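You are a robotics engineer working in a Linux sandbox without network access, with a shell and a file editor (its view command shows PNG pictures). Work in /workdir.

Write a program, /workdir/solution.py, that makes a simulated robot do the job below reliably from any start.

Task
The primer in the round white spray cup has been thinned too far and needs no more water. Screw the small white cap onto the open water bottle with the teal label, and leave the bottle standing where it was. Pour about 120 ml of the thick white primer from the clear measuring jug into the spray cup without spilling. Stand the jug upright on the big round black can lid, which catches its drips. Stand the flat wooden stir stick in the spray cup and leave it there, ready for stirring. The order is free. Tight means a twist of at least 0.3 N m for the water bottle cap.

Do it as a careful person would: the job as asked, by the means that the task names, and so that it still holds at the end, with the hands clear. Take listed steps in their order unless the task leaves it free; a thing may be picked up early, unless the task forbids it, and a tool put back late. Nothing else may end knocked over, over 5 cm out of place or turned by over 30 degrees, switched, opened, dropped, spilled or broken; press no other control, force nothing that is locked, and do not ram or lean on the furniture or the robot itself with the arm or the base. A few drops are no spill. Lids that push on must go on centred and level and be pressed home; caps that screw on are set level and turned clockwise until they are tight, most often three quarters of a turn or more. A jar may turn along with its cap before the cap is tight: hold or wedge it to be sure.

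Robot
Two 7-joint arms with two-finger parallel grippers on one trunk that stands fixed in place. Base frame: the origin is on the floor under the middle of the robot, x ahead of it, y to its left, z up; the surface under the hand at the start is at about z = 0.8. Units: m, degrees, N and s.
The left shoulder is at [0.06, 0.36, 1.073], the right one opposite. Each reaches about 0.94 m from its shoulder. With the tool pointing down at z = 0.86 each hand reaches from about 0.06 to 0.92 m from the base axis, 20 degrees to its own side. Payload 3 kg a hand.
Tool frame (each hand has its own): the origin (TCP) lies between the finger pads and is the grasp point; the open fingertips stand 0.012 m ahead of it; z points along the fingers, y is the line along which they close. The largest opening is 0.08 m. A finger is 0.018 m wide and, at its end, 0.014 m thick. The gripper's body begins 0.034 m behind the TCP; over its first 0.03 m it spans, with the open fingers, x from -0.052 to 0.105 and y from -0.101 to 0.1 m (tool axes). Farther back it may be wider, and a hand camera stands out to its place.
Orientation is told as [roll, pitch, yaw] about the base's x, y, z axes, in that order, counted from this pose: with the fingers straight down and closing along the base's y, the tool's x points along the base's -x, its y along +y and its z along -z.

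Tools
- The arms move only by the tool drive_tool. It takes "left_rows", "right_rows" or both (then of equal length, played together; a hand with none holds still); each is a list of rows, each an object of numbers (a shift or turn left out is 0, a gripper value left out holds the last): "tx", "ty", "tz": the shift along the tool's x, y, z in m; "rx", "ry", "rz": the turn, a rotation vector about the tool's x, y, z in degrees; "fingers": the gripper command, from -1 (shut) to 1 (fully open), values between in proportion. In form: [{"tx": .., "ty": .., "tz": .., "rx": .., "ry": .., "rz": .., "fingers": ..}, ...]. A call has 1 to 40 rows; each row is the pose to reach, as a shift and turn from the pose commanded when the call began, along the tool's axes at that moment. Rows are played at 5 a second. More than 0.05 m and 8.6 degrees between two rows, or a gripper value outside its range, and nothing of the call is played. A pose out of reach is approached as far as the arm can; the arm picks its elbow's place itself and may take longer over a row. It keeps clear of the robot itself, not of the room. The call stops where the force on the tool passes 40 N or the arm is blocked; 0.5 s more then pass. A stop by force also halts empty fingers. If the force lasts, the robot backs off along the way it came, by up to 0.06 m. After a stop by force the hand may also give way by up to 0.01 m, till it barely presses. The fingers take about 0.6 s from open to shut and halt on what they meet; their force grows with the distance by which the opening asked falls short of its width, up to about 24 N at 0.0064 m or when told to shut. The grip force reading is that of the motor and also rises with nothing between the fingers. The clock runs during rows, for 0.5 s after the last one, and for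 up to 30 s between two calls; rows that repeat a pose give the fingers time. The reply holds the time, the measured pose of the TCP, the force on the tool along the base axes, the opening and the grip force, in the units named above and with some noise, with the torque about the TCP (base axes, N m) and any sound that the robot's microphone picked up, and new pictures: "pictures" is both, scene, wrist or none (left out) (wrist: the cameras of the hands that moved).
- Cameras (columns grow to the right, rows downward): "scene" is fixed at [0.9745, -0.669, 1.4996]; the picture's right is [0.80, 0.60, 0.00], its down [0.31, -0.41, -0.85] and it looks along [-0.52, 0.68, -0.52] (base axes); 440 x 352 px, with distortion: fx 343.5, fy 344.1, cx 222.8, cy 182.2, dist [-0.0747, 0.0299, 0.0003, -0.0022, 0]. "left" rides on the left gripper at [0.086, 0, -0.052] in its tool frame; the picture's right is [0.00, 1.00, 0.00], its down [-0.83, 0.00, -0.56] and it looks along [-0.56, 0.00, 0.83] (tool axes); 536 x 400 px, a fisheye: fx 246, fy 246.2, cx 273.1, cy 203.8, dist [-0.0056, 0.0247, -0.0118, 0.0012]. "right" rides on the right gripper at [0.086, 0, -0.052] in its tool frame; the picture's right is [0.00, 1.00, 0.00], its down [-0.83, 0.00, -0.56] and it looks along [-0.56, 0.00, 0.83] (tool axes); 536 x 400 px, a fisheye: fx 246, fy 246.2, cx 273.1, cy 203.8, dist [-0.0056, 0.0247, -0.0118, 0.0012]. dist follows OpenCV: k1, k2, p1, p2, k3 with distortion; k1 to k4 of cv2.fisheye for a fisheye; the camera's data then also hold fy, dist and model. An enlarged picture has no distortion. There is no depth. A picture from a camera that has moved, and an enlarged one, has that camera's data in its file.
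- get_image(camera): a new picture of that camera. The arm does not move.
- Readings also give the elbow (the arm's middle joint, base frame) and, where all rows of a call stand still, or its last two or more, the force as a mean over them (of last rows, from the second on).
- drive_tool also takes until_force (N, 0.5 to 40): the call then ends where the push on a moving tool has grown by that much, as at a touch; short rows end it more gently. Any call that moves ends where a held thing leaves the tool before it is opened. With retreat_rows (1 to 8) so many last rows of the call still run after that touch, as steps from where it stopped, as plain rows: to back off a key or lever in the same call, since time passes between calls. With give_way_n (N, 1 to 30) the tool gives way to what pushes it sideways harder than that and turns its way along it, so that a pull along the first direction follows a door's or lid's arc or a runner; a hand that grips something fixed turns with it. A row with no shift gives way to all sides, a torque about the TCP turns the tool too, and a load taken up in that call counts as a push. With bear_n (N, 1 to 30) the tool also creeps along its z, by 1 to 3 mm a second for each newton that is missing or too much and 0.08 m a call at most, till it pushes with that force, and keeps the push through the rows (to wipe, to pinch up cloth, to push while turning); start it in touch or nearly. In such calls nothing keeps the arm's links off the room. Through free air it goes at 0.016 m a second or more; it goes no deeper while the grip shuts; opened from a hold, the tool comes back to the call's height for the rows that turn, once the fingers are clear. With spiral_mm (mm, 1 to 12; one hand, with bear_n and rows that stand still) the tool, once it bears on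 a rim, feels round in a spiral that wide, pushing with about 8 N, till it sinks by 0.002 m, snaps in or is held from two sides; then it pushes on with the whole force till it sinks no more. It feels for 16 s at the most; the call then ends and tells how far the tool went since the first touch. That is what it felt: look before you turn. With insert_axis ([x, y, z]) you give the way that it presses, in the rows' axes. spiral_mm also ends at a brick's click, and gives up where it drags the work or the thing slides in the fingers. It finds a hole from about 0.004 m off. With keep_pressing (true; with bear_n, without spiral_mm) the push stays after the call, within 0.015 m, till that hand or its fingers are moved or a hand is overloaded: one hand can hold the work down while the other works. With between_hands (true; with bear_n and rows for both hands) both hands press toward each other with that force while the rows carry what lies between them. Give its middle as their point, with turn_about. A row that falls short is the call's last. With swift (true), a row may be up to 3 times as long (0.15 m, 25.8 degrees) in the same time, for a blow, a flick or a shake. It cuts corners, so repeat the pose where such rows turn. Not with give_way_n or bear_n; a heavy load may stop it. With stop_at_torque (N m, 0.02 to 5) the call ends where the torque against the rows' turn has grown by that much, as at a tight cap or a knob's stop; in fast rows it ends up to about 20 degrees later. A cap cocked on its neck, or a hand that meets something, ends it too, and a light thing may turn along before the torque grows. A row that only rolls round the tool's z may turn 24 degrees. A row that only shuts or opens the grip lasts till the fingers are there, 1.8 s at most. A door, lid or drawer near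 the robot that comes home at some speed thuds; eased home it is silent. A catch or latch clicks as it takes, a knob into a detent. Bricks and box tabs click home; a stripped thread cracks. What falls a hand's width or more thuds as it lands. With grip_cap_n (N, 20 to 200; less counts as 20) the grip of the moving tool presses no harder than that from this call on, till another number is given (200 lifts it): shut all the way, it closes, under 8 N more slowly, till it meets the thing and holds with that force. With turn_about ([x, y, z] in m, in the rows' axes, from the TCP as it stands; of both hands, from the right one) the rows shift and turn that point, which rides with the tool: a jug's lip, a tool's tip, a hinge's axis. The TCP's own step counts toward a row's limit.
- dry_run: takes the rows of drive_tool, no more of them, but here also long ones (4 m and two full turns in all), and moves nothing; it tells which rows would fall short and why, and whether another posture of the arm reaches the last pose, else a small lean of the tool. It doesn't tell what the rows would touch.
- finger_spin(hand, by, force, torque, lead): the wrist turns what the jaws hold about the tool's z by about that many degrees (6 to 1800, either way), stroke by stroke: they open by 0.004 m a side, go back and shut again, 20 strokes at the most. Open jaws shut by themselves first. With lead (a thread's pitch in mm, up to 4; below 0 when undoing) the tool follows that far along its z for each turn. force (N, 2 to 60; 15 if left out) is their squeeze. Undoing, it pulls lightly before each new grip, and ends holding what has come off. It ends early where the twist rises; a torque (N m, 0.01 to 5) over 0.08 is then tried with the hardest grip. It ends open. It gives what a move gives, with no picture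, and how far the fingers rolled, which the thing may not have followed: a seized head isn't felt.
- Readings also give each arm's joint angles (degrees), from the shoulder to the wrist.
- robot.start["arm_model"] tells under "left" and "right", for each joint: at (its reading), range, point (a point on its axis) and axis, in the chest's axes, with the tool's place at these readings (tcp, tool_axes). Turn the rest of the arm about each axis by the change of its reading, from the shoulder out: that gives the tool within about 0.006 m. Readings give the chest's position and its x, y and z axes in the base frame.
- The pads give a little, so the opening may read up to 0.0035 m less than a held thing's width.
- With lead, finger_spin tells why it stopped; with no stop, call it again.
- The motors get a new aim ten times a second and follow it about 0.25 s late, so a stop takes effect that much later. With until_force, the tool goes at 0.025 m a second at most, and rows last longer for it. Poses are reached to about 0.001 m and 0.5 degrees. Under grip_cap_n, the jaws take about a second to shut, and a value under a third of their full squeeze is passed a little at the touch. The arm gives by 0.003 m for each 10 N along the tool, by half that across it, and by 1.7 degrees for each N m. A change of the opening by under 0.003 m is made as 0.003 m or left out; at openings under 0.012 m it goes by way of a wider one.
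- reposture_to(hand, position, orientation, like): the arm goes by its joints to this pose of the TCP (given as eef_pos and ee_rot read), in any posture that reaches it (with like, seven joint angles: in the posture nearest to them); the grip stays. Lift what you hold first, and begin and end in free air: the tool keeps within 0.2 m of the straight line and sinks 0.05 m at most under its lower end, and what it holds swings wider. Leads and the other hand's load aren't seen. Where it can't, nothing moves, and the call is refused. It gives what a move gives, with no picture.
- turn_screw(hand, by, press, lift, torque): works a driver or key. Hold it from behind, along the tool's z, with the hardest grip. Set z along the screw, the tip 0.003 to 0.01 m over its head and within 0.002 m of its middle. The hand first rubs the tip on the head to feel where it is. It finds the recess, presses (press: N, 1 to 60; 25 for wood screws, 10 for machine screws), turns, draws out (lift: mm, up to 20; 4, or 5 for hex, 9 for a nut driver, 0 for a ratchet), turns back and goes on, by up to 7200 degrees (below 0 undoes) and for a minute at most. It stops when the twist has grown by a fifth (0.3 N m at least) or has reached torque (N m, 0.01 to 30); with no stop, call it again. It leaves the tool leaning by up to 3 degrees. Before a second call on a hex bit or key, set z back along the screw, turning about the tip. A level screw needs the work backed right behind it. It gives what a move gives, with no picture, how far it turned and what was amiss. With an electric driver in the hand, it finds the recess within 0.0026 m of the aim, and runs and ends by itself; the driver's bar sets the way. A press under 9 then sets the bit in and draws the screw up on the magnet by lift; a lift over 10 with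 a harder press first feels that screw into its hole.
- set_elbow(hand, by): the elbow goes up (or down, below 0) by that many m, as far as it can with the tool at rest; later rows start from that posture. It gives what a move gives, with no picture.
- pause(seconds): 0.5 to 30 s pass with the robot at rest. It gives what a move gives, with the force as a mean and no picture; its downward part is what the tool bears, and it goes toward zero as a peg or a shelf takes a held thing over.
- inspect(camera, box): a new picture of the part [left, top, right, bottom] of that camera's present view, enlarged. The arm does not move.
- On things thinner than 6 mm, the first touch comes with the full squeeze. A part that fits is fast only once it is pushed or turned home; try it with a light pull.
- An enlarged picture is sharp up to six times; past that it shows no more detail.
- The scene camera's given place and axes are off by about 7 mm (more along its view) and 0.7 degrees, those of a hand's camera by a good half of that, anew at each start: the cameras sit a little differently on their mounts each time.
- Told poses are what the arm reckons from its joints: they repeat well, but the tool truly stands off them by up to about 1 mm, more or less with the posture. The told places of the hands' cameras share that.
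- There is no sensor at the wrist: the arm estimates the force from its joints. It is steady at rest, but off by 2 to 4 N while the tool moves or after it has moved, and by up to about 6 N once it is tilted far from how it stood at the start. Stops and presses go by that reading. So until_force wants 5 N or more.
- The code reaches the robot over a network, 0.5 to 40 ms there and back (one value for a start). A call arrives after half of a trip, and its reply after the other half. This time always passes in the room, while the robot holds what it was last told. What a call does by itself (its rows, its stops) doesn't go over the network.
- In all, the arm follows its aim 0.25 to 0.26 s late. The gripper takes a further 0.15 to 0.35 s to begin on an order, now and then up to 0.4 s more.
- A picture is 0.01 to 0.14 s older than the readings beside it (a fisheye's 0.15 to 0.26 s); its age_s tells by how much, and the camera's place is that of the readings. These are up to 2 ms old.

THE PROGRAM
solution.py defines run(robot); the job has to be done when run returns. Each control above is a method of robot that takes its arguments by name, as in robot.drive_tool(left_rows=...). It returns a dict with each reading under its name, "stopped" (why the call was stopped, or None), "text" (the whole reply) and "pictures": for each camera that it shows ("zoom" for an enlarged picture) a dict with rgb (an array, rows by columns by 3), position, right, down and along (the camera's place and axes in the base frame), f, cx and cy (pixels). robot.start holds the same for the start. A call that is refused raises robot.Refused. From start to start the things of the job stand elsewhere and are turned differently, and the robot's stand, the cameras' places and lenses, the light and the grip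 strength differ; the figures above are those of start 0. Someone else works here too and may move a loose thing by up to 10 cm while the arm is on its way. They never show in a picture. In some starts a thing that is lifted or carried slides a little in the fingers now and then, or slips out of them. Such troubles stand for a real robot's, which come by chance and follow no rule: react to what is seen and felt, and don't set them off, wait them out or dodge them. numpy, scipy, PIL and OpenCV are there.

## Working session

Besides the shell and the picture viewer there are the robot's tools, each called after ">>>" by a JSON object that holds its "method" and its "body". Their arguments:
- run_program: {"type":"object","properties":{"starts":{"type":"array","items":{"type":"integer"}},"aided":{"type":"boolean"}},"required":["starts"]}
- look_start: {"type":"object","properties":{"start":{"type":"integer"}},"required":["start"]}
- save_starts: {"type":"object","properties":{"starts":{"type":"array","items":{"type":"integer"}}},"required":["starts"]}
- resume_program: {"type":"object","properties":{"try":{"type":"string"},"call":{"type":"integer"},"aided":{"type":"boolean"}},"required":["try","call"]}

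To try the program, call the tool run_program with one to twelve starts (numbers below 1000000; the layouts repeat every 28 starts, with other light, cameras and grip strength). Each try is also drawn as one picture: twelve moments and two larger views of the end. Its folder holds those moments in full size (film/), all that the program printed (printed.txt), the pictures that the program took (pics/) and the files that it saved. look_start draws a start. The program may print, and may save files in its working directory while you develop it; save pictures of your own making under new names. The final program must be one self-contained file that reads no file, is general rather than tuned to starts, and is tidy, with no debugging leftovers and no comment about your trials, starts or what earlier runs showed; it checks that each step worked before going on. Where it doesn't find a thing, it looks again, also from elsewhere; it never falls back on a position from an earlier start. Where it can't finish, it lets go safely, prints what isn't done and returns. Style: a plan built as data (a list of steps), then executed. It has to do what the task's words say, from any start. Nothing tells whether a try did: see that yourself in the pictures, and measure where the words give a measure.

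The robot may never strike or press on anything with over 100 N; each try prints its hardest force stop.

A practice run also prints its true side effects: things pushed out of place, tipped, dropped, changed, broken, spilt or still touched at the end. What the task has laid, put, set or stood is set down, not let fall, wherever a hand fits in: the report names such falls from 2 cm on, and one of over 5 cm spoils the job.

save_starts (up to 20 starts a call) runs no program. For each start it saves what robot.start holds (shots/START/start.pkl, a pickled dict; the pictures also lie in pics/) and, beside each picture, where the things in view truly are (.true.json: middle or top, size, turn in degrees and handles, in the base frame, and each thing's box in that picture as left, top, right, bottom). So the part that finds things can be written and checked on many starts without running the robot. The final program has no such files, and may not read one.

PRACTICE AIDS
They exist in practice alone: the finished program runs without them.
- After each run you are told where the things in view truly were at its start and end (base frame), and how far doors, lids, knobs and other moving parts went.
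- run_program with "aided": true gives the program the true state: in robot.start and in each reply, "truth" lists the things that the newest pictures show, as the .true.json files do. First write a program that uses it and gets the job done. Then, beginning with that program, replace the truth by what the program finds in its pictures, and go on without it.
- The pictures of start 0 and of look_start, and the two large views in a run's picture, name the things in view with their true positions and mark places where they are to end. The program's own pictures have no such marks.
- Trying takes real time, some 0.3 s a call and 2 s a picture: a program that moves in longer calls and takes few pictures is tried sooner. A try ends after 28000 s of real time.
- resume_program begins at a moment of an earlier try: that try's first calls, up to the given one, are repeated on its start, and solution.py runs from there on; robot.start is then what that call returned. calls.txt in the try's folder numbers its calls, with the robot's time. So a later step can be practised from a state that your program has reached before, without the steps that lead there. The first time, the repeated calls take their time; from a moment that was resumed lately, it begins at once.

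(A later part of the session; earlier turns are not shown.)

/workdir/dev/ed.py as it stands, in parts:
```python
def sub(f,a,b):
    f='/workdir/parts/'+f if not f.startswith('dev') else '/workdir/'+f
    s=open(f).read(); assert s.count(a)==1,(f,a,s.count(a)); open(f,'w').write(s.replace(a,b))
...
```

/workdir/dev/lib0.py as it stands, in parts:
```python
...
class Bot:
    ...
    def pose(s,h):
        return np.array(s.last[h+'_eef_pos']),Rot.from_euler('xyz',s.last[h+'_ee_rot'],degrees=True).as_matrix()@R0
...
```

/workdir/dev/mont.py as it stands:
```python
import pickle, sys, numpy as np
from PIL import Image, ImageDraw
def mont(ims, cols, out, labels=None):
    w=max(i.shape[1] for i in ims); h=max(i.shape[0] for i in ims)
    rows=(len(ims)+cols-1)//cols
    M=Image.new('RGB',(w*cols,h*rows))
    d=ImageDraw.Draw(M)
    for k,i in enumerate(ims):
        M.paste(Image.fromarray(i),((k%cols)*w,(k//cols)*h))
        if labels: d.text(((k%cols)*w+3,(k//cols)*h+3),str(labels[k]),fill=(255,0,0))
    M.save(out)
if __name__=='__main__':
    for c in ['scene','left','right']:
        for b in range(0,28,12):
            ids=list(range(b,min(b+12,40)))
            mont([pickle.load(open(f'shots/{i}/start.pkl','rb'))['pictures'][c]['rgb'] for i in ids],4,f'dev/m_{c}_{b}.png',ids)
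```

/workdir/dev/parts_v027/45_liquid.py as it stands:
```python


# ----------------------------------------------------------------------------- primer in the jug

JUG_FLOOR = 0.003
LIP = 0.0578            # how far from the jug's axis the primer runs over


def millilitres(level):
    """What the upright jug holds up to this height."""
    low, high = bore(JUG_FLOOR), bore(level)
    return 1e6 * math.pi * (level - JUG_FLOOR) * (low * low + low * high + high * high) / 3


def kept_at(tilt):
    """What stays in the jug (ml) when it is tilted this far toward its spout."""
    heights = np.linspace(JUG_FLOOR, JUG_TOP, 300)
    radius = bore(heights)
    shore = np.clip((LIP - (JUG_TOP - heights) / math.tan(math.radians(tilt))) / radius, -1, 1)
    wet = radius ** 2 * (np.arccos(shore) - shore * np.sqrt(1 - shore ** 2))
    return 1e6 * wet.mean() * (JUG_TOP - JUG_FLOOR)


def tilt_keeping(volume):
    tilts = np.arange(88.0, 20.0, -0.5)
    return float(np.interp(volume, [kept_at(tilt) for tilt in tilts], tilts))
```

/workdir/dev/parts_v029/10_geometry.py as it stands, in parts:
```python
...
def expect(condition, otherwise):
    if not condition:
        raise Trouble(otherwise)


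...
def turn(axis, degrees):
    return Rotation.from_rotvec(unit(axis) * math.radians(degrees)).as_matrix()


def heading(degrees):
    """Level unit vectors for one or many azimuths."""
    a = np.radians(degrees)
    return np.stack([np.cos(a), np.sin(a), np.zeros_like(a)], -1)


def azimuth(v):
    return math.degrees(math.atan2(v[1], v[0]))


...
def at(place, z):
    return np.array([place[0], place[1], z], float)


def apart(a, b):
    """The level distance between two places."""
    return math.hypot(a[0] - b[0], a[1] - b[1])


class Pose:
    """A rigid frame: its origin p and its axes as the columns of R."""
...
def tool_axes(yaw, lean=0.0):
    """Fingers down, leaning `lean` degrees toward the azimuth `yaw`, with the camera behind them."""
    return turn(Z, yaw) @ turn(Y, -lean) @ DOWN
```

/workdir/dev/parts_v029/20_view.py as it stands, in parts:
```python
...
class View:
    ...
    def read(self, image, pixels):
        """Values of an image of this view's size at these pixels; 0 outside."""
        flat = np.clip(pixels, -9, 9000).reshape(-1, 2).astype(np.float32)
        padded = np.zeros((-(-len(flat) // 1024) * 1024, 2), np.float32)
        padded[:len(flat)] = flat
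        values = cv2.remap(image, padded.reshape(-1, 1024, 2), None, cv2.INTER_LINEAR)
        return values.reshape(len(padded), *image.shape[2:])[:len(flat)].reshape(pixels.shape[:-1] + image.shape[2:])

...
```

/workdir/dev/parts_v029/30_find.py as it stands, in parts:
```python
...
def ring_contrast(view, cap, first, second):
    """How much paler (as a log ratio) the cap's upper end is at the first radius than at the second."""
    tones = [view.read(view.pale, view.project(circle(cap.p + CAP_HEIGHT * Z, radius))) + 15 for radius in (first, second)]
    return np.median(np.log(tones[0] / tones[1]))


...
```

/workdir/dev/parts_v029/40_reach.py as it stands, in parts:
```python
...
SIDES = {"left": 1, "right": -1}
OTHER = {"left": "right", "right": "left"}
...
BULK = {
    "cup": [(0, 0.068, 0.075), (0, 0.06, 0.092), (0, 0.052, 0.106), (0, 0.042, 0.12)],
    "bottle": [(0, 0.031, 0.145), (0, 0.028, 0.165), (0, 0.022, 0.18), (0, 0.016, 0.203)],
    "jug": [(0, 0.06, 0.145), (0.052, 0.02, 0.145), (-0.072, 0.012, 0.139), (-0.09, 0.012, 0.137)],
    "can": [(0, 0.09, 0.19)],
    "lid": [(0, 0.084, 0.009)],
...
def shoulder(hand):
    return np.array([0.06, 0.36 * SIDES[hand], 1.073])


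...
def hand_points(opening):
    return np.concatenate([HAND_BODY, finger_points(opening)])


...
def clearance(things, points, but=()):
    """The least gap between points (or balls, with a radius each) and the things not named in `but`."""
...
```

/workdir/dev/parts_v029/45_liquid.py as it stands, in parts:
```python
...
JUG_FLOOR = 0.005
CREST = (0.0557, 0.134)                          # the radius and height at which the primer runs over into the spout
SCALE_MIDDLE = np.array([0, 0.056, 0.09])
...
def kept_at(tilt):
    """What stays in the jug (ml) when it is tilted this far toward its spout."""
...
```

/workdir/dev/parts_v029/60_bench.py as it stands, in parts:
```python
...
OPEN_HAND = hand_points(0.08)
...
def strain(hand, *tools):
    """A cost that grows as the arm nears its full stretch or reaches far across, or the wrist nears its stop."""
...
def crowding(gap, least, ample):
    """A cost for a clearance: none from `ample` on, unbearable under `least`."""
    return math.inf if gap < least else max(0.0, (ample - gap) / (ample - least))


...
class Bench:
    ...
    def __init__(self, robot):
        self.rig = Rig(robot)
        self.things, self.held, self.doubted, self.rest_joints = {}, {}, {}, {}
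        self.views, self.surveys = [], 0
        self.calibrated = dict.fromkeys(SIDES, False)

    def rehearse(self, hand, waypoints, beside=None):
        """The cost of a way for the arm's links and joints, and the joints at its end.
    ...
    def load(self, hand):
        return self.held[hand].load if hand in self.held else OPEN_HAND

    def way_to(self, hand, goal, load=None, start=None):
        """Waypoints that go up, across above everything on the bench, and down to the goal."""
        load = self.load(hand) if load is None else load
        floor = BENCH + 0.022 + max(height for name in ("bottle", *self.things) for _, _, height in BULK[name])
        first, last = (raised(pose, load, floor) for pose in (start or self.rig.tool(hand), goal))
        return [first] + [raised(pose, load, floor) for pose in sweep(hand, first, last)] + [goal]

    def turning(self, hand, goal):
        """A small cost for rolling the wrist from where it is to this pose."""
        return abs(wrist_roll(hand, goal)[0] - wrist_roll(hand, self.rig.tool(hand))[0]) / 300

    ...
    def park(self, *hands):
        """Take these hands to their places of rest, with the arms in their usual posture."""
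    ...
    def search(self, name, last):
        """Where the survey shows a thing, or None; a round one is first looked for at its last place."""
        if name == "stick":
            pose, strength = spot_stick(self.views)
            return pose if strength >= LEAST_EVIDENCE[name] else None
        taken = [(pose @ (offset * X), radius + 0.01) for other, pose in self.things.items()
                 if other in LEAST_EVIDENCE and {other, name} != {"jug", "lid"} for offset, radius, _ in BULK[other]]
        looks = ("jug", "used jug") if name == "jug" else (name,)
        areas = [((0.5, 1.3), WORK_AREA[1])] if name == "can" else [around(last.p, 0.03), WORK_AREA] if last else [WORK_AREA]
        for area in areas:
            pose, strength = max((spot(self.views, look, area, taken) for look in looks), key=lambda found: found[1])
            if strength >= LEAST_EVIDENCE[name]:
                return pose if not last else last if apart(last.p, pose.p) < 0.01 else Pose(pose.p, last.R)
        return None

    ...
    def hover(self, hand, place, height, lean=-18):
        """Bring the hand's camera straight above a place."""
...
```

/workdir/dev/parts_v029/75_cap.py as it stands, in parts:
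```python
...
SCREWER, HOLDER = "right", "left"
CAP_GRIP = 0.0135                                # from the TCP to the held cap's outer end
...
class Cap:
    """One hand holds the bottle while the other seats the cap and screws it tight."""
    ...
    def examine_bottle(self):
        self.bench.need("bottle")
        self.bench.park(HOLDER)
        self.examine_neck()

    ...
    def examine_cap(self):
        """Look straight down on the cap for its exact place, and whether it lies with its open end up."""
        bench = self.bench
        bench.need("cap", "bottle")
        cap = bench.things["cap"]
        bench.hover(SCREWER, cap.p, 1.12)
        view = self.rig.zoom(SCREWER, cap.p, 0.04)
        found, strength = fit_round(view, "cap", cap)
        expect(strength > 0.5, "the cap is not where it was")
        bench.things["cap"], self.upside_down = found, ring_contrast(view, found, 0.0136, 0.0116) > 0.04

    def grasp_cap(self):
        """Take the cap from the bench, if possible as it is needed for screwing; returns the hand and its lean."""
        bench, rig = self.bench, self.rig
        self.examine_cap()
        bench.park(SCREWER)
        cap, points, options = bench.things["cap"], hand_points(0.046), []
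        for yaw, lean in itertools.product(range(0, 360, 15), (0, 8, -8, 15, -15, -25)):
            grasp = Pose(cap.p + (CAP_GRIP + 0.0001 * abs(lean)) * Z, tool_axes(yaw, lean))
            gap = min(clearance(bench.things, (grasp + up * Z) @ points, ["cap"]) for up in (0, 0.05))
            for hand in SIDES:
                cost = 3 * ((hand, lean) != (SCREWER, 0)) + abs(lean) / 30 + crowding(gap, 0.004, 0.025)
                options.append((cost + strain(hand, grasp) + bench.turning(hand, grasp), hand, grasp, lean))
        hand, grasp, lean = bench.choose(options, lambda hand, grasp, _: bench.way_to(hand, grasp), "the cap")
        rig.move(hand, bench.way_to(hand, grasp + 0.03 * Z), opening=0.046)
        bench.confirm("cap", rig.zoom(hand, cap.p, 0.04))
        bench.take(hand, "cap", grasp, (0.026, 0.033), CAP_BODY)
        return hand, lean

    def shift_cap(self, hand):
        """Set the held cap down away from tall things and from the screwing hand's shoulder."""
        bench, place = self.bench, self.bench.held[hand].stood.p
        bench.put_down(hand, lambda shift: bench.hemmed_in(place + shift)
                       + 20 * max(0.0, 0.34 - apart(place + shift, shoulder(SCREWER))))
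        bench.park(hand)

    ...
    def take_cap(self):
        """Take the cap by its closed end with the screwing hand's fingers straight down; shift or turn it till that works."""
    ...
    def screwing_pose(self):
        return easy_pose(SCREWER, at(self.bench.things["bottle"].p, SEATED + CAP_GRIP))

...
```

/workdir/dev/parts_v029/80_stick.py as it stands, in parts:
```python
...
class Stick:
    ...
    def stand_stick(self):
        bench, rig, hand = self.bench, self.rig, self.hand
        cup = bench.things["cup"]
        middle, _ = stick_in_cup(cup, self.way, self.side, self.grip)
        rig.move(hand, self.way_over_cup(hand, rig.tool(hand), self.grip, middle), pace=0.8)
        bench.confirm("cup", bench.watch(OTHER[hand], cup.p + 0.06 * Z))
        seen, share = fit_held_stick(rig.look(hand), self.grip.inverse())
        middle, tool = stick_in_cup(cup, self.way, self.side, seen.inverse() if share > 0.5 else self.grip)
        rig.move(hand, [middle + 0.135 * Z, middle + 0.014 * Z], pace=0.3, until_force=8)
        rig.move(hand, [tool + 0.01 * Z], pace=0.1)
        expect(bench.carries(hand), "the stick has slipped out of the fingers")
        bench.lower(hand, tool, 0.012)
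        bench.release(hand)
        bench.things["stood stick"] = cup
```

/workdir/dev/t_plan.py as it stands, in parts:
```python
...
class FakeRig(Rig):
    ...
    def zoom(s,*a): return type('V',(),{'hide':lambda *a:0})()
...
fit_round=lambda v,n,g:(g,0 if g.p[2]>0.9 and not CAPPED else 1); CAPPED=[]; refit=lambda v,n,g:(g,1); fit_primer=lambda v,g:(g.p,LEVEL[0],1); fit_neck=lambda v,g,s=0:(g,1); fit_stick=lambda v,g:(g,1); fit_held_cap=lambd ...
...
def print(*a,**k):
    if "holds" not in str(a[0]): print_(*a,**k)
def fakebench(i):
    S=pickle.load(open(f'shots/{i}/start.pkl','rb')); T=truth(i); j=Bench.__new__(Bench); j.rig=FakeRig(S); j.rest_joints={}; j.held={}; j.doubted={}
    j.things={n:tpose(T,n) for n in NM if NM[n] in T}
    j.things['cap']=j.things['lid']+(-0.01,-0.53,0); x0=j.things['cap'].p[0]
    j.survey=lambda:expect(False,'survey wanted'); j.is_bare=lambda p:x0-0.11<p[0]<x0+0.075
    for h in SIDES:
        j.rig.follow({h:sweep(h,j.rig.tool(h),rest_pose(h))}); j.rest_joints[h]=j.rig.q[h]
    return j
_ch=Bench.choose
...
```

```bash
cd /workdir && sed -i 's/bench.lower(hand, tool, 0.012)/bench.lower(hand, tool)                  # pressing the tip on the floor would make it slide/' parts/80_stick.py && grep -n "bench.lower" parts/80_stick.py; cat dev/t_crest.py dev/t_crest2.py; python -W ignore dev/t_crest2.py
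```

```text
118:        bench.lower(hand, tool)                  # pressing the tip on the floor would make it slide
exec(open('/workdir/dev/load.py').read()); exec('def stages'+open('/workdir/dev/marks.py').read().split('def stages')[1])
def tool_of(r,h): return Pose(r[h+'_eef_pos'],Rotation.from_euler('xyz',r[h+'_ee_rot'],degrees=True).as_matrix()@DOWN)
def reading(v):
    foot,lid=v.things['jug'].p,v.things['lid'].p; foot=at(foot,LID_TOP if apart(foot,lid)<0.084 else BENCH)
    return millilitres(fit_primer(v,Pose(foot))[1])
rows=[]
for run in sorted(sum([glob.glob('runs/%s_*'%b) for b in sys.argv[1:]],[])):
    try:
        D=pickle.load(open(run+'/log.pkl','rb')); L=D['log']; V=runviews(run)
        i=[i for i,c in enumerate(L) if c['name']=='pause' and c['args']['seconds']>=10][0]
        d=[v for v in V if v.n>i and v.held][0]; hand=list(d.held)[0]
    except Exception as e: continue
    jug0=[v for v in V if v.n<i and 'jug' in v.things][-1].things['jug']; grip=jug0.inverse()@Pose(*d.held[hand][1:])
    if abs(abs(wrap(azimuth(grip.p)-180))-26)>4: continue
    g=tool_of(L[i]['read'],hand)@grip.inverse(); told=np.degrees(np.arccos(g.R[2,2])); seen=np.nan
    z=[v for v in V if v.where.startswith('tip_jug') and v.hand==hand and v.n<=i+2]
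    if z:
        f,s=fit_scale(z[-1],z[-1].tool@grip.inverse())
        if s>0.42: seen=np.degrees(np.arccos((tool_of(L[i]['read'],hand)@z[-1].tool.inverse()@f).R[2,2]))
    tops=[v for v in V if v.where.endswith(('examine_jug','more_views','gauge'))]
    nxt=min([k for k,c in enumerate(L) if k>i and c['where'].startswith('take_jug')]+[1e9])
    last=max(v.n for v in tops if v.n<i); prev=max([k for k,c in enumerate(L) if k<last and c['where'].startswith('take_jug')]+[0])
    after=[v for v in tops if i<v.n<nxt]
    if not after or "127" in run and "025" in run: continue
    main=after[0].hand
    b={h:np.mean([reading(v) for v in tops if prev<v.n<i and v.hand==h] or [np.nan]) for h in SIDES}
    rows.append((run[5:],told,seen,b[main],np.nanmean(list(b.values())),reading(after[0]),unit(grip@CAMERA-SCALE_MIDDLE)[1],1000*(JUG_TOP-(f.inverse()@z[-1].tool).p[2]) if seen==seen else np.nan,1000*(JUG_TOP-grip.p[2])))
pickle.dump(rows,open('/tmp/crest.pkl','wb'))
exec(open('/workdir/dev/load.py').read())
rows=pickle.load(open('/tmp/crest.pkl','rb'))
import warnings; warnings.simplefilter('ignore')
def res(p,use):
    global CREST; CREST=tuple(p[:2]/1000)
    return np.array([(kept_at(r[2] if r[2]==r[2] else r[1]-p[2])-(r[5]+r[4]-r[3]))/(1 if r[2]==r[2] else 2) for r in use])
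S=[r for r in rows if r[2]==r[2]]; p0=np.array([*np.multiply(CREST,1000),0.5])
for name,use in(('seen',S),('all',rows)):
    o=optimize.least_squares(lambda p:np.r_[res(p,use),(p[2]-0.5)*3],p0,loss='soft_l1',f_scale=4,diff_step=1e-3); print(name,len(use),o.x,'rms seen',res(o.x,S).std(),res(o.x,S).mean())
p=o.x if len(sys.argv)<2 else p0
for r,e in zip(S,res(p,S)): print(r[0],'told %.2f seen %.2f full %.0f avg %.0f left %.0f face %.2f depth %.1f of %.1f'%r[1:],'poured %.0f resid %+.1f'%(r[3]-r[5],e))
print('unseen resid',np.sort(2*res(p,[r for r in rows if r[2]!=r[2]])).round())
seen 20 [ 53.6817 129.1659   0.5   ] rms seen 6.537780917738563 0.5326172980144804
all 22 [ 53.266  128.2727   0.4059] rms seen 6.537072547591902 0.5589166722961167
028_start116 told 65.87 seen 65.67 full 360 avg 364 left 217 face -0.93 depth 24.8 of 24.2 poured 143 resid +7.8
028_start118 told 65.93 seen 65.24 full 354 avg 355 left 236 face -0.89 depth 31.6 of 28.1 poured 117 resid -2.9
028_start120 told 63.74 seen 63.41 full 391 avg 393 left 261 face -0.89 depth 29.3 of 28.1 poured 130 resid +1.1
028_start122 told 65.48 seen 64.96 full 363 avg 362 left 247 face 0.51 depth 29.6 of 28.6 poured 116 resid -6.6
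028_start127 told 64.03 seen 63.24 full 389 avg 388 left 267 face -0.93 depth 23.2 of 24.6 poured 122 resid -1.1
028_start138 told 68.93 seen 68.83 full 311 avg 318 left 181 face -0.93 depth 25.3 of 23.1 poured 130 resid -4.4
028_start141 told 67.53 seen 67.37 full 330 avg 331 left 193 face -0.93 depth 25.3 of 23.4 poured 137 resid +9.3
028_start154 told 70.50 seen 70.15 full 282 avg 287 left 159 face 0.75 depth 21.2 of 19.5 poured 123 resid +1.1
028_start161 told 65.37 seen 64.48 full 370 avg 376 left 247 face 0.75 depth 20.0 of 20.0 poured 123 resid -6.4
029_start165 told 65.78 seen 65.33 full 358 avg 355 left 241 face 0.64 depth 23.3 of 23.3 poured 118 resid -3.7
029_start166 told 68.78 seen 66.84 full 330 avg 330 left 213 face -0.93 depth 22.1 of 23.4 poured 117 resid -1.8
029_start167 told 64.47 seen 63.66 full 387 avg 388 left 248 face -0.96 depth 22.2 of 20.4 poured 139 resid +10.9
029_start168 told 66.07 seen 65.62 full 348 avg 350 left 222 face 0.75 depth 20.9 of 19.9 poured 126 resid +5.2
029_start169 told 71.06 seen 64.88 full 376 avg 376 left 254 face -0.93 depth 19.8 of 24.1 poured 122 resid -13.4
029_start170 told 64.80 seen 64.27 full 372 avg 375 left 247 face 0.64 depth 23.9 of 23.5 poured 126 resid +0.6
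029_start171 told 63.45 seen 63.01 full 389 avg 392 left 255 face -0.89 depth 32.0 of 27.1 poured 135 resid +12.6
029_start172 told 65.98 seen 65.23 full 358 avg 358 left 240 face -0.93 depth 25.4 of 23.8 poured 117 resid -5.8
029_start174 told 64.87 seen 64.35 full 371 avg 371 left 248 face -0.89 depth 29.4 of 27.4 poured 123 resid +0.7
029_start175 told 70.32 seen 70.25 full 281 avg 280 left 157 face -0.89 depth 30.4 of 27.4 poured 124 resid +8.0
029_start182 told 66.36 seen 66.11 full 342 avg 341 left 223 face 0.75 depth 21.1 of 20.5 poured 119 resid -0.1
unseen resid [-17.  12.]
```

```bash
cd /workdir && cat > dev/x1.py <<'E'
exec(open('/workdir/dev/load.py').read())
for c in ((0.0557,0.134),(0.0537,0.1292),(0.0546,0.131),(0.055,0.132)):
    CREST=c; print(c,[round(kept_at(t)) for t in (62,63,64,66,68,70,71)])
E
python dev/x1.py; grep -n "fit_scale\|seen" runs/029_start173/log.txt | head; cat dev/t_plan.py | head -70
```

```text
(0.0557, 0.134) [293, 275, 258, 225, 194, 164, 150]
(0.0537, 0.1292) [286, 270, 254, 224, 194, 167, 153]
(0.0546, 0.131) [287, 270, 254, 223, 193, 164, 151]
(0.055, 0.132) [289, 272, 255, 223, 193, 164, 150]
# offline planning test with a fake rig that tracks by the arm model
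exec(open('/workdir/dev/t_spot.py').read().split("if __name__")[0])
from reach import truth
class FakeRig(Rig):
    def __init__(s,S):
        chest=Pose(S['chest position'],np.transpose(S['chest axes'])); s.arms={h:Arm(h,S['arm_model'][h],chest) for h in SIDES}
        s.q={h:np.radians(S[h+'_joint angles']) for h in SIDES}; s.state={}; s.w={h:0.08 for h in SIDES}; s.mount={h:np.zeros(6) for h in SIDES}
    def tool(s,h): return s.arms[h].frames(s.q[h])[2]
    def joints(s,h): return s.q[h]
    def opening(s,h): return s.w[h]
    def can_follow(s,w): return True
    def follow(s,paths,pace=1,opening=None,settle=2,**o):
        for h,w in paths.items():
            for p in paced(s.tool(h),w):
                q=s.arms[h].track(s.q[h],p)
                if q is None: OUT.append('SHORT '+sys._getframe(1).f_code.co_name+'<'+sys._getframe(2).f_code.co_name); return 'short'
                s.q[h]=q
    def call(s,name,**a):
        if name=='reposture_to': s.q[a['hand']]=np.radians(a['like']); s.follow({a['hand']:[Pose(a['position'],DOWN)]}); OUT.append('repo')
        if name=='finger_spin': CAPPED.append(1)
        if 'spiral_mm' in a: s.follow({'right':[s.tool('right')+0.004*Z]})
        return {'stopped':'torque asked','fingers rolled':250}
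    def grip(s,h,o): return {'take_jug':0.005}.get(sys._getframe(2).f_code.co_name,0.029 if o==0 else 0.054)
    def look(s,h): pass
    def zoom(s,*a): return type('V',(),{'hide':lambda *a:0})()
def say(*a): pass
GRIP=[]; OUT=[]; LEVEL=[0.047]
fit_round=lambda v,n,g:(g,0 if g.p[2]>0.9 and not CAPPED else 1); CAPPED=[]; refit=lambda v,n,g:(g,1); fit_primer=lambda v,g:(g.p,LEVEL[0],1); fit_neck=lambda v,g,s=0:(g,1); fit_stick=lambda v,g:(g,1); fit_held_cap=lambda v:(np.array([0,0,.0128]),1)
fit_scale=lambda v,g:(g,1); ring_contrast=lambda v,c,a,b:(1 if a<b else FLIP.pop() if FLIP else 0); FLIP=[]; fit_cup=lambda v,g:(g,1); fit_held_stick=lambda v,g:(g,1); spot_stood_stick=lambda a,v,c:1
print_=print
def print(*a,**k):
    if "holds" not in str(a[0]): print_(*a,**k)
def fakebench(i):
    S=pickle.load(open(f'shots/{i}/start.pkl','rb')); T=truth(i); j=Bench.__new__(Bench); j.rig=FakeRig(S); j.rest_joints={}; j.held={}; j.doubted={}
    j.things={n:tpose(T,n) for n in NM if NM[n] in T}
    j.things['cap']=j.things['lid']+(-0.01,-0.53,0); x0=j.things['cap'].p[0]
    j.survey=lambda:expect(False,'survey wanted'); j.is_bare=lambda p:x0-0.11<p[0]<x0+0.075
    for h in SIDES:
        j.rig.follow({h:sweep(h,j.rig.tool(h),rest_pose(h))}); j.rest_joints[h]=j.rig.q[h]
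    return j
_ch=Bench.choose
def choose(self,options,way_of,what,then=()):
    t0=time.time(); o=_ch(self,options,way_of,what,then); c=[x[0] for x in options if all(a is b or np.isscalar(a) and a==b for a,b in zip(x[1:],o))][0]
    r=self.rehearse(o[0],way_of(*o))[0]
    if what=='pour': GRIP[:]=[o[1]]
    if 'look' not in what: OUT.append('%s[%s] %.1f+%.1f'%(what[-7:],o[0][0],c,r)+(' a%.3f s%d'%(o[1].p[0],o[3]) if 'stand the stick' in what else ' face%.1f ar%.0f le%.0f'%(unit(o[1]@CAMERA-SCALE_MIDDLE)[1],wrap(azimuth(o[1].p)-180),np.degrees(np.arcsin(o[1].R[2,0]))) if what=='pour' else ' t%.0f'%np.degrees(np.arccos(np.clip((o[1]@GRIP[0].inverse()).R[2,2],-1,1))) if what=='the lid' else ' l%d'%o[2] if 'the cap' in what else ' %s'%o[2].p[:2].round(2) if 'free' in what else '')+(' %.0fs'%(time.time()-t0) if time.time()-t0>3 else ''))
    return o
Bench.choose=choose
if __name__=='__main__':
  for i in map(int,sys.argv[1:]):
    j=fakebench(i); FLIP[:]=[1]*int(os.environ.get("FLIP",0)); OUT.clear(); CAPPED.clear(); t0=time.time()
    fit_spout=lambda v,f:(yaw_of(j.things['jug']),1)
    plan=make_plan(j)
    for step in plan[:1]+([] if os.environ.get('POUR') else plan[2:]):
        if os.environ.get('CAP') and step is not plan[2]:
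            j.things['jug']=j.things['lid']; continue
        try:
            for a in [step.look,*step.actions,step.look]: a()
        except Trouble as e:
            OUT.append('FAIL '+a.__name__+' '+str(e)); j.held={}
            for h in SIDES: j.rig.q[h]=j.rest_joints[h]
    print(i,' | '.join(OUT),'%.0fs'%(time.time()-t0),flush=True)
```

```bash
cd /workdir && sed -i 's/^CREST = (0.0557, 0.134)  /CREST = (0.0546, 0.131)  /' parts/45_liquid.py && grep -n CREST parts/45_liquid.py | head -1 && cp -r parts dev/parts_v030 && cat parts/40_reach.py && CAP=1 timeout 500 python -W ignore dev/t_plan.py $(seq 0 27) 2>&1 | cut -c1-170
```

```text
6:CREST = (0.0546, 0.131)                          # the radius and height at which the primer runs over into the spout


# ----------------------------------------------------------------------------- reach and clearance

SIDES = {"left": 1, "right": -1}
OTHER = {"left": "right", "right": "left"}
WRIST = np.array([0, 0, -0.207])                 # the wrist's middle on the tool's axis
CAMERA = np.array([0.086, 0, -0.052])

# Things as upright cylinders: (offset along the thing's x, radius, height).
BULK = {
    "cup": [(0, 0.068, 0.075), (0, 0.06, 0.092), (0, 0.052, 0.106), (0, 0.042, 0.12)],
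    "bottle": [(0, 0.031, 0.145), (0, 0.028, 0.165), (0, 0.022, 0.18), (0, 0.016, 0.203)],
    "jug": [(0, 0.06, 0.145), (0.052, 0.02, 0.145), (-0.072, 0.012, 0.139), (-0.09, 0.012, 0.137)],
    "can": [(0, 0.09, 0.19)],
    "lid": [(0, 0.084, 0.009)],
    "cap": [(0, 0.015, 0.01)],
    "stick": [(x, 0.015, 0.004) for x in np.linspace(0.014, 0.291, 16)],
    "stood stick": [(0, 0.1, 0.31)],
}


def shoulder(hand):
    return np.array([0.06, 0.36 * SIDES[hand], 1.073])


def spare_reach(hand, tool):
    """How much farther the arm could stretch than this pose asks."""
    way = shoulder(hand) - tool @ WRIST
    along = way @ tool.R[:, 2]
    return 0.719 - math.hypot(along, np.linalg.norm(way - along * tool.R[:, 2]) - 0.088)


def wrist_roll(hand, tool):
    """The tool's yaw, counted on within the last joint's travel, and how far it is from that travel's middle."""
    z = tool.R[:, 2]
    upright = turn(np.cross(z, -Z) + 1e-9 * X, math.degrees(math.acos(np.clip(-z[2], -1, 1))))
    middle = azimuth(tool.p - shoulder(hand)) - 45 * SIDES[hand]
    off = wrap(azimuth(-(upright @ tool.R[:, 0])) - middle)
    return middle + off, off


def box_points(*ranges, spacing=0.011):
    """Points over the faces of a box."""
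    axes = [np.linspace(low, high, 1 + math.ceil(abs(high - low) / spacing)) for low, high in ranges]
    return np.array([p for p in itertools.product(*axes) if any(v in r for v, r in zip(p, ranges))])


def tube_points(radius, low, high, spacing=0.02):
    return circle(np.linspace(low, high, 1 + math.ceil((high - low) / spacing))[:, None] * Z, radius, 20).reshape(-1, 3)


HAND_BODY = np.concatenate([
    box_points((-0.02, 0.02), (-0.102, 0.102), (-0.103, -0.034), spacing=0.014),
    box_points((-0.053, -0.03), (-0.016, 0.016), (-0.078, -0.04)),
    box_points((0.075, 0.108), (-0.013, 0.013), (-0.085, -0.048)),
    box_points((0.02, 0.075), (-0.013, 0.013), (-0.11, -0.08), spacing=0.02),
    box_points((-0.03, 0.03), (-0.104, 0.104), (-0.148, -0.106), spacing=0.025),
    tube_points(0.048, -0.28, -0.105)])
JUG_BODY = np.concatenate([circle(h * Z, bore(h) + 0.002, 28) for h in np.linspace(0, JUG_TOP, 9)]
                          + [box_points((-0.101, -0.087), (-0.011, 0.011), (0.035, 0.138)), [(SPOUT_TIP, 0, JUG_TOP)]])


def finger_points(opening):
    half = opening / 2
    finger = np.concatenate([box_points((-0.009, 0.009), (half, half + 0.014), (-0.008, 0.012)),
                             box_points((-0.011, 0.011), (half + 0.006, half + 0.027), (-0.034, -0.01))])
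    return np.concatenate([finger, finger * (1, -1, 1)])


def hand_points(opening):
    return np.concatenate([HAND_BODY, finger_points(opening)])


def front(name, pose):
    """The least x that a thing reaches to."""
    return min((pose @ (offset * X))[0] - radius for offset, radius, _ in BULK[name])


def clearance(things, points, but=()):
    """The least gap between points (or balls, with a radius each) and the things not named in `but`."""
    least = 1.0
    for name, pose in things.items():
        if name not in but:
            offset, radius, height = np.transpose(BULK[name])
            axes = pose @ (offset[:, None] * X)
            out = np.hypot(points[:, :1] - axes[:, 0], points[:, 1:2] - axes[:, 1]) - radius
            up = points[:, 2:3] - axes[:, 2] - height
            gaps = np.where((out > 0) & (up > 0), np.hypot(out, up), np.maximum(out, up))
            least = min(least, (gaps - points[:, 3:].sum(1, keepdims=True)).min())
    return least


HAND_BALLS = np.array([(0, y, -0.068, 0.042) for y in (-0.07, -0.025, 0.025, 0.07)]
                      + [(0.09, 0, -0.066, 0.028), (-0.04, 0, -0.06, 0.026), (0, 0, -0.13, 0.05),
                         (0, -0.065, -0.127, 0.04), (0, 0.065, -0.127, 0.04)])


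class Arm:
    """An arm's joints, which follow the tool with the least motion, as the robot's do."""

    def __init__(self, hand, model, chest):
        self.inward, self.zero = -SIDES[hand], np.radians(model["at"])
        self.low, self.high = np.radians(model["range"]).T
        self.points, self.axes = chest @ model["point"], unit(model["axis"]) @ chest.R.T
        self.tool = chest @ Pose(model["tcp"], Rotation.from_matrix(np.transpose(model["tool_axes"])).as_matrix())

    def frames(self, joints):
        """A point on each joint's axis, those axes, and the tool."""
        turns = Rotation.from_rotvec(self.axes * (joints - self.zero)[:, None]).as_matrix()
        p, R, points, axes = np.zeros(3), np.eye(3), np.empty((7, 3)), np.empty((7, 3))
        for k in range(7):
            points[k], axes[k], R = p + R @ self.points[k], R @ self.axes[k], R @ turns[k]
            p = points[k] - R @ self.points[k]
        return points, axes, Pose(p, R) @ self.tool

    def track(self, joints, goal):
        """The joints after a short step of the tool to `goal`, or None where they cannot follow."""
        for _ in range(8):
            points, axes, tool = self.frames(joints)
            miss = np.concatenate([goal.p - tool.p, 0.5 * np.cross(tool.R.T, goal.R.T).sum(0)])
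            if np.abs(miss).max() < 0.0015:
                return joints
            slope = np.hstack([np.cross(axes, tool.p - points), axes]).T
            for _ in range(2):
                step = slope.T @ np.linalg.solve(slope @ slope.T + 1e-4 * np.eye(6), miss)
                stuck = ((joints >= self.high) & (step > 0)) | ((joints <= self.low) & (step < 0))
                if not stuck.any():
                    break
                slope[:, stuck] = 0
            joints = np.clip(joints + step * min(1.0, 0.3 / np.abs(step).max()), self.low, self.high)
        return None

    def balls(self, joints):
        """The arm's links and then its hand as balls (x, y, z, radius)."""
        points, axes, tool = self.frames(joints)
        elbow, wrist, side = points[3], points[4], self.inward * axes[5]       # the forearm bulges on its inner side
        fore = axes[4] * np.sign(axes[4] @ (elbow - wrist))
        links = [(*points[1], 0.09)] + [(*(points[1] + (points[2] - points[1]) * share), 0.07) for share in (0.3, 0.6, 0.9)]
        links += [(*(elbow + aside * axes[3]), 0.062) for aside in (-0.05, 0.05)]
        links += [(*(wrist + back * fore + aside * side), radius) for back, aside, radius in
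                  ((0.33, 0, 0.06), (0.24, 0, 0.06), (0.17, 0.045, 0.055), (0.085, 0.08, 0.04), (0, 0.095, 0.052),
                   (0, 0.05, 0.052), (0, 0, 0.055))]
        links += [(*(tool @ (depth * Z)), 0.05) for depth in (-0.19, -0.24)]
        return np.vstack([links, np.column_stack([tool @ HAND_BALLS[:, :3], HAND_BALLS[:, 3]])])


def sweep(hand, start, goal, stride=0.16, swing=25):
    """Poses from start to goal that turn the way the wrist can; a plain yaw keeps what is held level."""
    yaw = wrist_roll(hand, goal)[0] - wrist_roll(hand, start)[0]
    rest = Pose(goal.p, turn(Z, -yaw) @ goal.R)
    shift, angle = start.gap(rest)
    count = 1 + int(max(shift / stride, (abs(yaw) + angle) / swing))
    steps = [(share, start.toward(rest, share)) for share in np.arange(1, count + 1) / count]
    return [Pose(pose.p, turn(Z, yaw * share) @ pose.R) for share, pose in steps]


def paced(start, waypoints, pace=1.0):
    """The way through the waypoints in steps that fit a row; a lower pace makes them shorter."""
    steps = []
    for here, there in zip([start, *waypoints], waypoints):
        shift, angle = here.gap(there)
        count = math.ceil(max(shift / 0.042, angle / 7.5) / pace - 0.01)
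        steps += [here.toward(there, (k + 1) / count) for k in range(count)]
    return steps


def still_ahead(here, steps):
    """The steps of a way from the nearest one on."""
    return steps[np.argmin([np.dot(here.gap(step), (1, 0.005)) for step in steps]):]


def raised(pose, points, floor):
    """The pose, lifted if need be so that all these points of the tool are above the floor."""
    return pose + max(0.0, floor - (pose @ points)[:, 2].min()) * Z


def rest_pose(hand):
    return Pose((0.34, 0.54 * SIDES[hand], 1.24), DOWN)
0 the cap[r] 4.4+0.9 l-25 | e place[r] 1.1+0.5 [ 0.51 -0.1 ] | the cap[r] 0.0+0.0 l0 |  bottle[l] 1.1+0.1 3s
1 the cap[r] 0.3+0.2 l0 |  bottle[l] 1.7+0.1 1s
2 the cap[r] 4.6+0.8 l-8 | e place[r] 0.5+0.7 [ 0.41 -0.4 ] | the cap[r] 0.0+0.2 l0 |  bottle[l] 0.1+0.3 3s
3 the cap[r] 0.1+0.0 l0 |  bottle[l] 0.5+0.2 1s
4 the cap[r] 0.1+0.5 l0 |  bottle[l] 0.0+0.0 1s
5 the cap[r] 4.1+0.3 l-25 | e place[r] 0.3+0.0 [ 0.41 -0.42] | the cap[r] 0.0+1.0 l0 |  bottle[l] 1.4+0.1 3s
6 the cap[r] 0.1+0.0 l0 |  bottle[l] 0.2+0.4 1s
7 the cap[r] 4.3+0.8 l-8 | e place[r] 0.6+0.3 [ 0.42 -0.46] | the cap[r] 0.0+0.0 l0 |  bottle[l] 1.2+0.0 2s
8 the cap[r] 0.0+0.0 l0 |  bottle[l] 0.8+0.1 1s
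9 the cap[r] 0.1+0.6 l0 |  bottle[l] 1.4+0.0 1s
10 the cap[r] 0.5+0.4 l0 |  bottle[l] 0.4+0.1 1s
11 the cap[r] 0.2+0.8 l0 |  bottle[l] 1.2+0.0 1s
12 the cap[r] 0.2+0.0 l0 |  bottle[l] 0.9+0.0 | repo 1s
13 the cap[r] 0.1+0.3 l0 |  bottle[l] 0.8+0.0 1s
14 the cap[r] 0.3+0.4 l0 |  bottle[l] 1.9+0.0 1s
15 the cap[r] 4.0+0.3 l-25 | e place[r] 0.4+0.0 [ 0.5  -0.08] | the cap[r] 0.0+0.1 l0 |  bottle[l] 1.0+0.0 3s
16 the cap[r] 0.6+0.5 l0 |  bottle[l] 2.2+0.7 1s
17 the cap[l] 5.4+0.9 l-25 | e place[l] 1.3+0.4 [0.43 0.04] | the cap[r] 0.0+0.2 l0 |  bottle[l] 0.0+0.3 3s
18 the cap[r] 0.0+0.7 l0 |  bottle[l] 0.0+0.2 1s
19 the cap[r] 4.5+0.2 l-25 | e place[r] 0.4+0.0 [ 0.47 -0.18] | the cap[r] 0.0+0.0 l0 |  bottle[l] 1.7+0.0 2s
20 the cap[r] 4.3+0.7 l8 | e place[r] 0.5+0.5 [ 0.41 -0.35] | the cap[r] 0.0+0.2 l0 |  bottle[l] 0.5+0.1 3s
21 the cap[r] 0.1+0.0 l0 |  bottle[l] 2.1+0.0 1s
22 the cap[r] 0.1+0.0 l0 |  bottle[l] 0.7+0.0 1s
23 the cap[r] 0.2+0.0 l0 |  bottle[l] 0.0+0.0 1s
24 the cap[r] 4.5+0.8 l-25 | e place[r] 1.1+0.4 [ 0.42 -0.4 ] | the cap[r] 0.1+0.5 l0 |  bottle[l] 0.3+0.9 3s
25 the cap[r] 4.3+0.7 l8 | e place[r] 0.4+0.2 [ 0.49 -0.42] | the cap[r] 0.0+0.0 l0 |  bottle[l] 0.9+0.0 3s
26 the cap[r] 0.1+0.0 l0 |  bottle[l] 0.5+0.0 1s
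27 the cap[r] 0.8+0.6 l0 |  bottle[l] 1.0+0.3 1s
```

```bash
cd /workdir && cat > dev/t_first.py <<'E'
exec(open('/workdir/dev/t_plan.py').read().split("if __name__")[0])
for i in map(int,sys.argv[1:]):
    j=fakebench(i); OUT.clear(); CAPPED.clear(); j.things['jug']=j.things['lid']; c=Cap(j); c.examine_bottle(); c.take_cap()
    hold=j.held.pop('right'); j.things['cap']=hold.stood; j.park('right'); OUT.clear()
    bottle=j.things['bottle']; cap=hold.stood
    grasps=[]
    for yaw in range(0,360,15):
        g=Pose(cap.p+CAP_GRIP*Z,tool_axes(yaw)); gap=min(clearance(j.things,(g+up*Z)@hand_points(0.046),['cap']) for up in (0,0.05))
        cost=crowding(gap,0.004,0.025)+strain('right',g)+j.turning('right',g)
        if cost<math.inf: grasps.append((cost,g))
    grasps.sort(key=lambda t:t[0])
    options=[]; out=azimuth(bottle.p-shoulder(HOLDER))
    for way,(lean,roll,height) in itertools.product(out+np.arange(-80,81,10),((76,0,0.905),(86,180,0.89))):
        grasp=Pose(at(bottle.p,height)-0.005*heading(way),tool_axes(way,lean)@turn(Z,roll)); before=grasp+-0.06*heading(way)
        gap=min(clearance(j.things,pose@OPEN_HAND,['bottle']) for pose in (grasp,before))
        options.append((strain(HOLDER,grasp,before)+crowding(gap,0.012,0.05)+roll/360,HOLDER,before,grasp))
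    sc=c.screwing_pose(); res=[]
    for cost,g in grasps[:3]:
        then=j.way_to('right',g)+j.way_to('right',sc,load=np.array([0.085*Z]),start=g)+[sc@Pose(R=turn(Z,a)) for a in (60,0,-60)]
        try:
            _,b,h=_ch(j,options,lambda hand,b,h:j.way_to(hand,b)+[h],'hold',then=then)
            c0=[o[0] for o in options if o[3] is h][0]; e,q=j.rehearse('left',j.way_to('left',b)+[h]); res.append('%.1f+%.1f+%.1f+%.1f'%(cost,c0,e,j.rehearse('right',then,q)[0]))
        except Trouble: res.append('NONE')
    print(i,'cap-bottle',(cap.p-bottle.p)[:2].round(2),res,flush=True)
E
timeout 560 python -W ignore dev/t_first.py $(seq 0 27)
```

```text
Traceback (most recent call last):
  File "/workdir/dev/t_first.py", line 1, in <module>
    exec(open('/workdir/dev/t_plan.py').read().split("if __name__")[0])
    ~~~~^^^^^^^^^^^^^^^^^^^^^^^^^^^^^^^^^^^^^^^^^^^^^^^^^^^^^^^^^^^^^^^
  File "<string>", line 2
    exec(open('/workdir/dev/t_spot.py').read().split("
                                                     ^
SyntaxError: unterminated string literal (detected at line 2)
```

```bash
cd /workdir && sed -i '1s/.*/exec(open("\/workdir\/dev\/t_plan.py").read().rsplit("if __name__",1)[0])/' dev/t_first.py && timeout 560 python -W ignore dev/t_first.py $(seq 0 27)
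```

```text
0 cap-bottle [0.13 0.17] ['0.0+1.1+0.1+0.9', '0.0+1.1+0.1+0.9', '0.1+1.2+0.6+0.9']
1 cap-bottle [0.02 0.11] ['NONE', 'NONE', 'NONE']
2 cap-bottle [ 0.02 -0.23] ['0.0+0.1+0.3+1.0', '0.0+0.1+0.3+1.0', '0.1+0.1+0.3+1.0']
3 cap-bottle [-0.04 -0.15] ['NONE', 'NONE', 'NONE']
4 cap-bottle [ 0.02 -0.13] ['0.2+0.0+0.0+1.4', '0.2+0.0+0.5+1.3', '0.2+0.0+0.0+1.5']
5 cap-bottle [ 0.07 -0.19] ['0.0+1.4+0.1+2.0', '0.0+1.4+0.1+2.0', '0.1+1.4+0.1+2.0']
6 cap-bottle [-0.04 -0.13] ['0.1+0.4+0.0+0.8', '0.1+0.4+0.0+0.8', '0.2+0.4+0.0+0.8']
7 cap-bottle [-0.02 -0.24] ['0.0+1.2+0.0+0.9', '0.0+1.2+0.0+0.9', '0.1+1.2+0.0+0.9']
8 cap-bottle [ 0.02 -0.17] ['0.0+0.8+0.1+0.9', '0.0+0.8+0.1+0.9', '0.1+0.8+0.1+0.9']
9 cap-bottle [-0.02  0.11] ['NONE', 'NONE', 'NONE']
10 cap-bottle [-0.02 -0.1 ] ['0.5+0.4+0.1+1.3', '0.7+0.4+0.1+1.3', '0.7+0.4+0.1+1.3']
11 cap-bottle [-0.02 -0.13] ['0.2+1.2+0.0+1.7', '0.2+1.2+0.0+1.6', '0.2+1.2+0.0+1.7']
12 cap-bottle [ 0.01 -0.13] ['0.2+0.5+0.5+0.9', '0.2+0.5+0.5+0.9', '0.2+0.5+0.5+0.9']
13 cap-bottle [-0.02 -0.15] ['0.1+0.8+0.0+1.1', '0.2+0.8+0.0+1.1', '0.2+0.8+0.0+1.1']
14 cap-bottle [-0.01  0.1 ] ['NONE', 'NONE', 'NONE']
15 cap-bottle [0.13 0.15] ['0.0+1.0+0.0+1.1', '0.0+1.0+0.0+1.0', '0.1+1.0+0.4+1.0']
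16 cap-bottle [0.07 0.08] ['NONE', 'NONE', 'NONE']
17 cap-bottle [0.1  0.17] ['NONE', 'NONE', 'NONE']
18 cap-bottle [-0.03 -0.16] ['0.0+0.0+0.2+1.3', '0.0+0.0+0.2+1.3', '0.1+0.0+0.2+1.3']
19 cap-bottle [-0.01  0.2 ] ['NONE', 'NONE', 'NONE']
20 cap-bottle [ 0.   -0.23] ['0.0+0.5+0.1+1.1', '0.0+0.5+0.1+1.1', '0.1+0.5+0.1+1.1']
21 cap-bottle [-0.05  0.12] ['NONE', 'NONE', 'NONE']
22 cap-bottle [ 0.   -0.13] ['0.1+0.4+1.4+0.7', '0.2+0.4+1.4+0.7', '0.2+0.4+1.4+0.7']
23 cap-bottle [-0.02 -0.12] ['0.2+0.0+0.0+0.9', '0.2+0.0+0.0+0.9', '0.3+0.0+0.0+0.9']
24 cap-bottle [ 0.08 -0.2 ] ['0.0+0.3+0.9+1.3', '0.0+0.3+0.9+1.3', '0.1+0.3+0.9+1.2']
25 cap-bottle [-0.04 -0.2 ] ['0.0+1.3+0.0+0.8', '0.0+1.3+0.0+0.8', '0.1+1.3+0.0+0.8']
26 cap-bottle [-0.01 -0.16] ['0.1+0.0+0.5+1.0', '0.1+0.0+0.5+1.0', '0.1+0.5+0.0+0.9']
27 cap-bottle [-0.05 -0.08] ['NONE', '0.9+0.2+1.0+1.5', '0.9+0.5+1.0+1.6']
```

```bash
cd /workdir && python - <<'E'
exec(open('dev/ed.py').read())
sub('75_cap.py','''        cap = bench.things["cap"]
        bench.hover(SCREWER, cap.p, 1.12)
        view = self.rig.zoom(SCREWER, cap.p, 0.04)
        found, strength = fit_round(view, "cap", cap)
        expect(strength > 0.5, "the cap is not where it was")
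        bench.things["cap"], self.upside_down = found, ring_contrast(view, found, 0.0136, 0.0116) > 0.04
''','''        cap = bench.things.pop("cap")
        hand = SCREWER if cap.p[1] < 0.1 else HOLDER
        bench.mistaken["cap"] = [(cap.p, 0.02)]          # till the close look bears it out
        bench.park(OTHER[hand])
        bench.hover(hand, cap.p, 1.12)
        view = self.rig.zoom(hand, cap.p, 0.04)
        found, strength = fit_round(view, "cap", cap)
        expect(strength > 0.5, "the cap is not where it was")
        del bench.mistaken["cap"]
        bench.things["cap"], self.upside_down = found, ring_contrast(view, found, 0.0136, 0.0116) > 0.04
''')
sub('75_cap.py','''        self.examine_cap()
        bench.park(SCREWER)
''','''        self.examine_cap()
        bench.park(*SIDES)
''')
sub('75_cap.py','''        """Set the held cap down away from tall things and from the screwing hand's shoulder."""''','''        """Set the held cap down away from tall things, at an easy distance from the screwing hand's shoulder."""''')
sub('75_cap.py','''20 * max(0.0, 0.34 - apart(place + shift, shoulder(SCREWER))))''','''20 * max(0.0, abs(apart(place + shift, shoulder(SCREWER)) - 0.5) - 0.16))''')
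sub('60_bench.py','''        self.things, self.held, self.doubted, self.rest_joints = {}, {}, {}, {}
''','''        self.things, self.held, self.doubted, self.rest_joints = {}, {}, {}, {}
        self.mistaken = {}                       # by a thing's name, the places that its next search passes over
''')
sub('60_bench.py','''for offset, radius, _ in BULK[other]]
''','''for offset, radius, _ in BULK[other]]
        taken += self.mistaken.pop(name, [])
''')
E
sed -i 's/j.doubted={}/j.doubted={}; j.mistaken={}/' dev/t_plan.py
cat >> dev/t_plan.py <<'E'
E
sed -i "s/j.things\['cap'\]=j.things\['lid'\]+(-0.01,-0.53,0); x0=j.things\['cap'\].p\[0\]/j.things['cap']=j.things['lid']+(-0.01,-0.53,0); x0=j.things['cap'].p[0]\n    if os.environ.get('AT'): j.things['cap']=Pose(at(eval(os.environ['AT']),BENCH))/" dev/t_plan.py
CAP=1 timeout 200 python -W ignore dev/t_plan.py 0 2 17 2>&1 | cut -c1-170; for a in 0.35,0.5 0.65,0.3 0.7,-0.4 0.3,0.12; do echo $a; AT=$a CAP=1 timeout 200 python -W ignore dev/t_plan.py 0 2 5 2>&1 | cut -c1-230; done
```

```text
0 the cap[r] 4.4+0.9 l-25 | e place[r] 1.1+0.5 [ 0.51 -0.1 ] | the cap[r] 0.0+0.0 l0 |  bottle[l] 1.1+0.1 3s
2 the cap[r] 4.6+0.8 l-8 | e place[r] 0.5+0.7 [ 0.41 -0.4 ] | the cap[r] 0.0+0.2 l0 |  bottle[l] 0.1+0.3 2s
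17 the cap[l] 5.4+0.9 l-25 | e place[l] 1.3+0.4 [0.43 0.04] | the cap[r] 0.0+0.2 l0 |  bottle[l] 0.0+0.3 3s
0.35,0.5
0 the cap[l] 3.3+0.2 l-8 | e place[l] 4.8+0.3 [0.36 0.46] | the cap[l] 3.5+0.0 l-15 | e place[l] 4.7+0.0 [0.36 0.46] | the cap[l] 3.5+0.0 l-15 | e place[l] 4.7+0.0 [0.36 0.46] | the cap[l] 3.5+0.0 l-15 | e place[l] 4.7+0.0 [0.36 0
2 the cap[l] 3.5+0.0 l-15 | e place[l] 4.8+0.3 [0.31 0.5 ] | the cap[l] 3.8+0.0 l-25 | e place[l] 4.7+0.0 [0.31 0.5 ] | the cap[l] 3.5+0.4 l-15 | e place[l] 4.7+0.4 [0.31 0.5 ] | the cap[l] 3.2+0.7 l0 | e place[l] 4.7+0.7 [0.31 0.
5 the cap[l] 3.3+0.2 l-8 | e place[l] 3.0+0.9 [0.29 0.4 ] | repo | the cap[l] 3.3+0.9 l-8 | e place[l] 2.6+0.9 [0.29 0.4 ] | repo | the cap[l] 3.3+0.9 l-8 | e place[l] 2.6+0.9 [0.29 0.4 ] | repo | the cap[l] 3.3+0.9 l-8 | e place[
0.65,0.3
0 the cap[l] 3.6+0.0 l-15 | e place[l] 1.4+0.0 [0.5  0.04] | the cap[r] 0.0+0.0 l0 |  bottle[l] 1.1+0.1 2s
2 the cap[l] 3.0+0.0 l0 | e place[l] 1.1+0.0 [0.4  0.05] | the cap[r] 0.0+0.0 l0 |  bottle[l] 1.0+0.0 | repo 2s
5 the cap[l] 3.0+0.0 l0 | e place[l] 4.5+0.0 [0.65 0.3 ] | the cap[l] 3.0+0.0 l0 | e place[l] 4.5+0.0 [0.65 0.3 ] | the cap[l] 3.0+0.0 l0 | e place[l] 4.5+0.0 [0.65 0.3 ] | repo | the cap[l] 3.0+0.0 l0 | e place[l] 4.5+0.0 [0.65 0
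0.7,-0.4
0 the cap[r] 0.0+0.0 l0 |  bottle[l] 1.1+0.1 1s
2 the cap[r] 0.0+0.0 l0 |  bottle[l] 0.1+0.3 1s
5 the cap[r] 0.0+0.0 l0 |  bottle[l] 1.4+0.1 1s
0.3,0.12
0 the cap[r] 0.3+0.0 l0 |  bottle[l] 1.1+0.1 1s
2 the cap[r] 0.2+0.0 l0 |  bottle[l] 0.1+0.3 1s
5 FAIL take_cap no hand finds a way to the cap 0s
```

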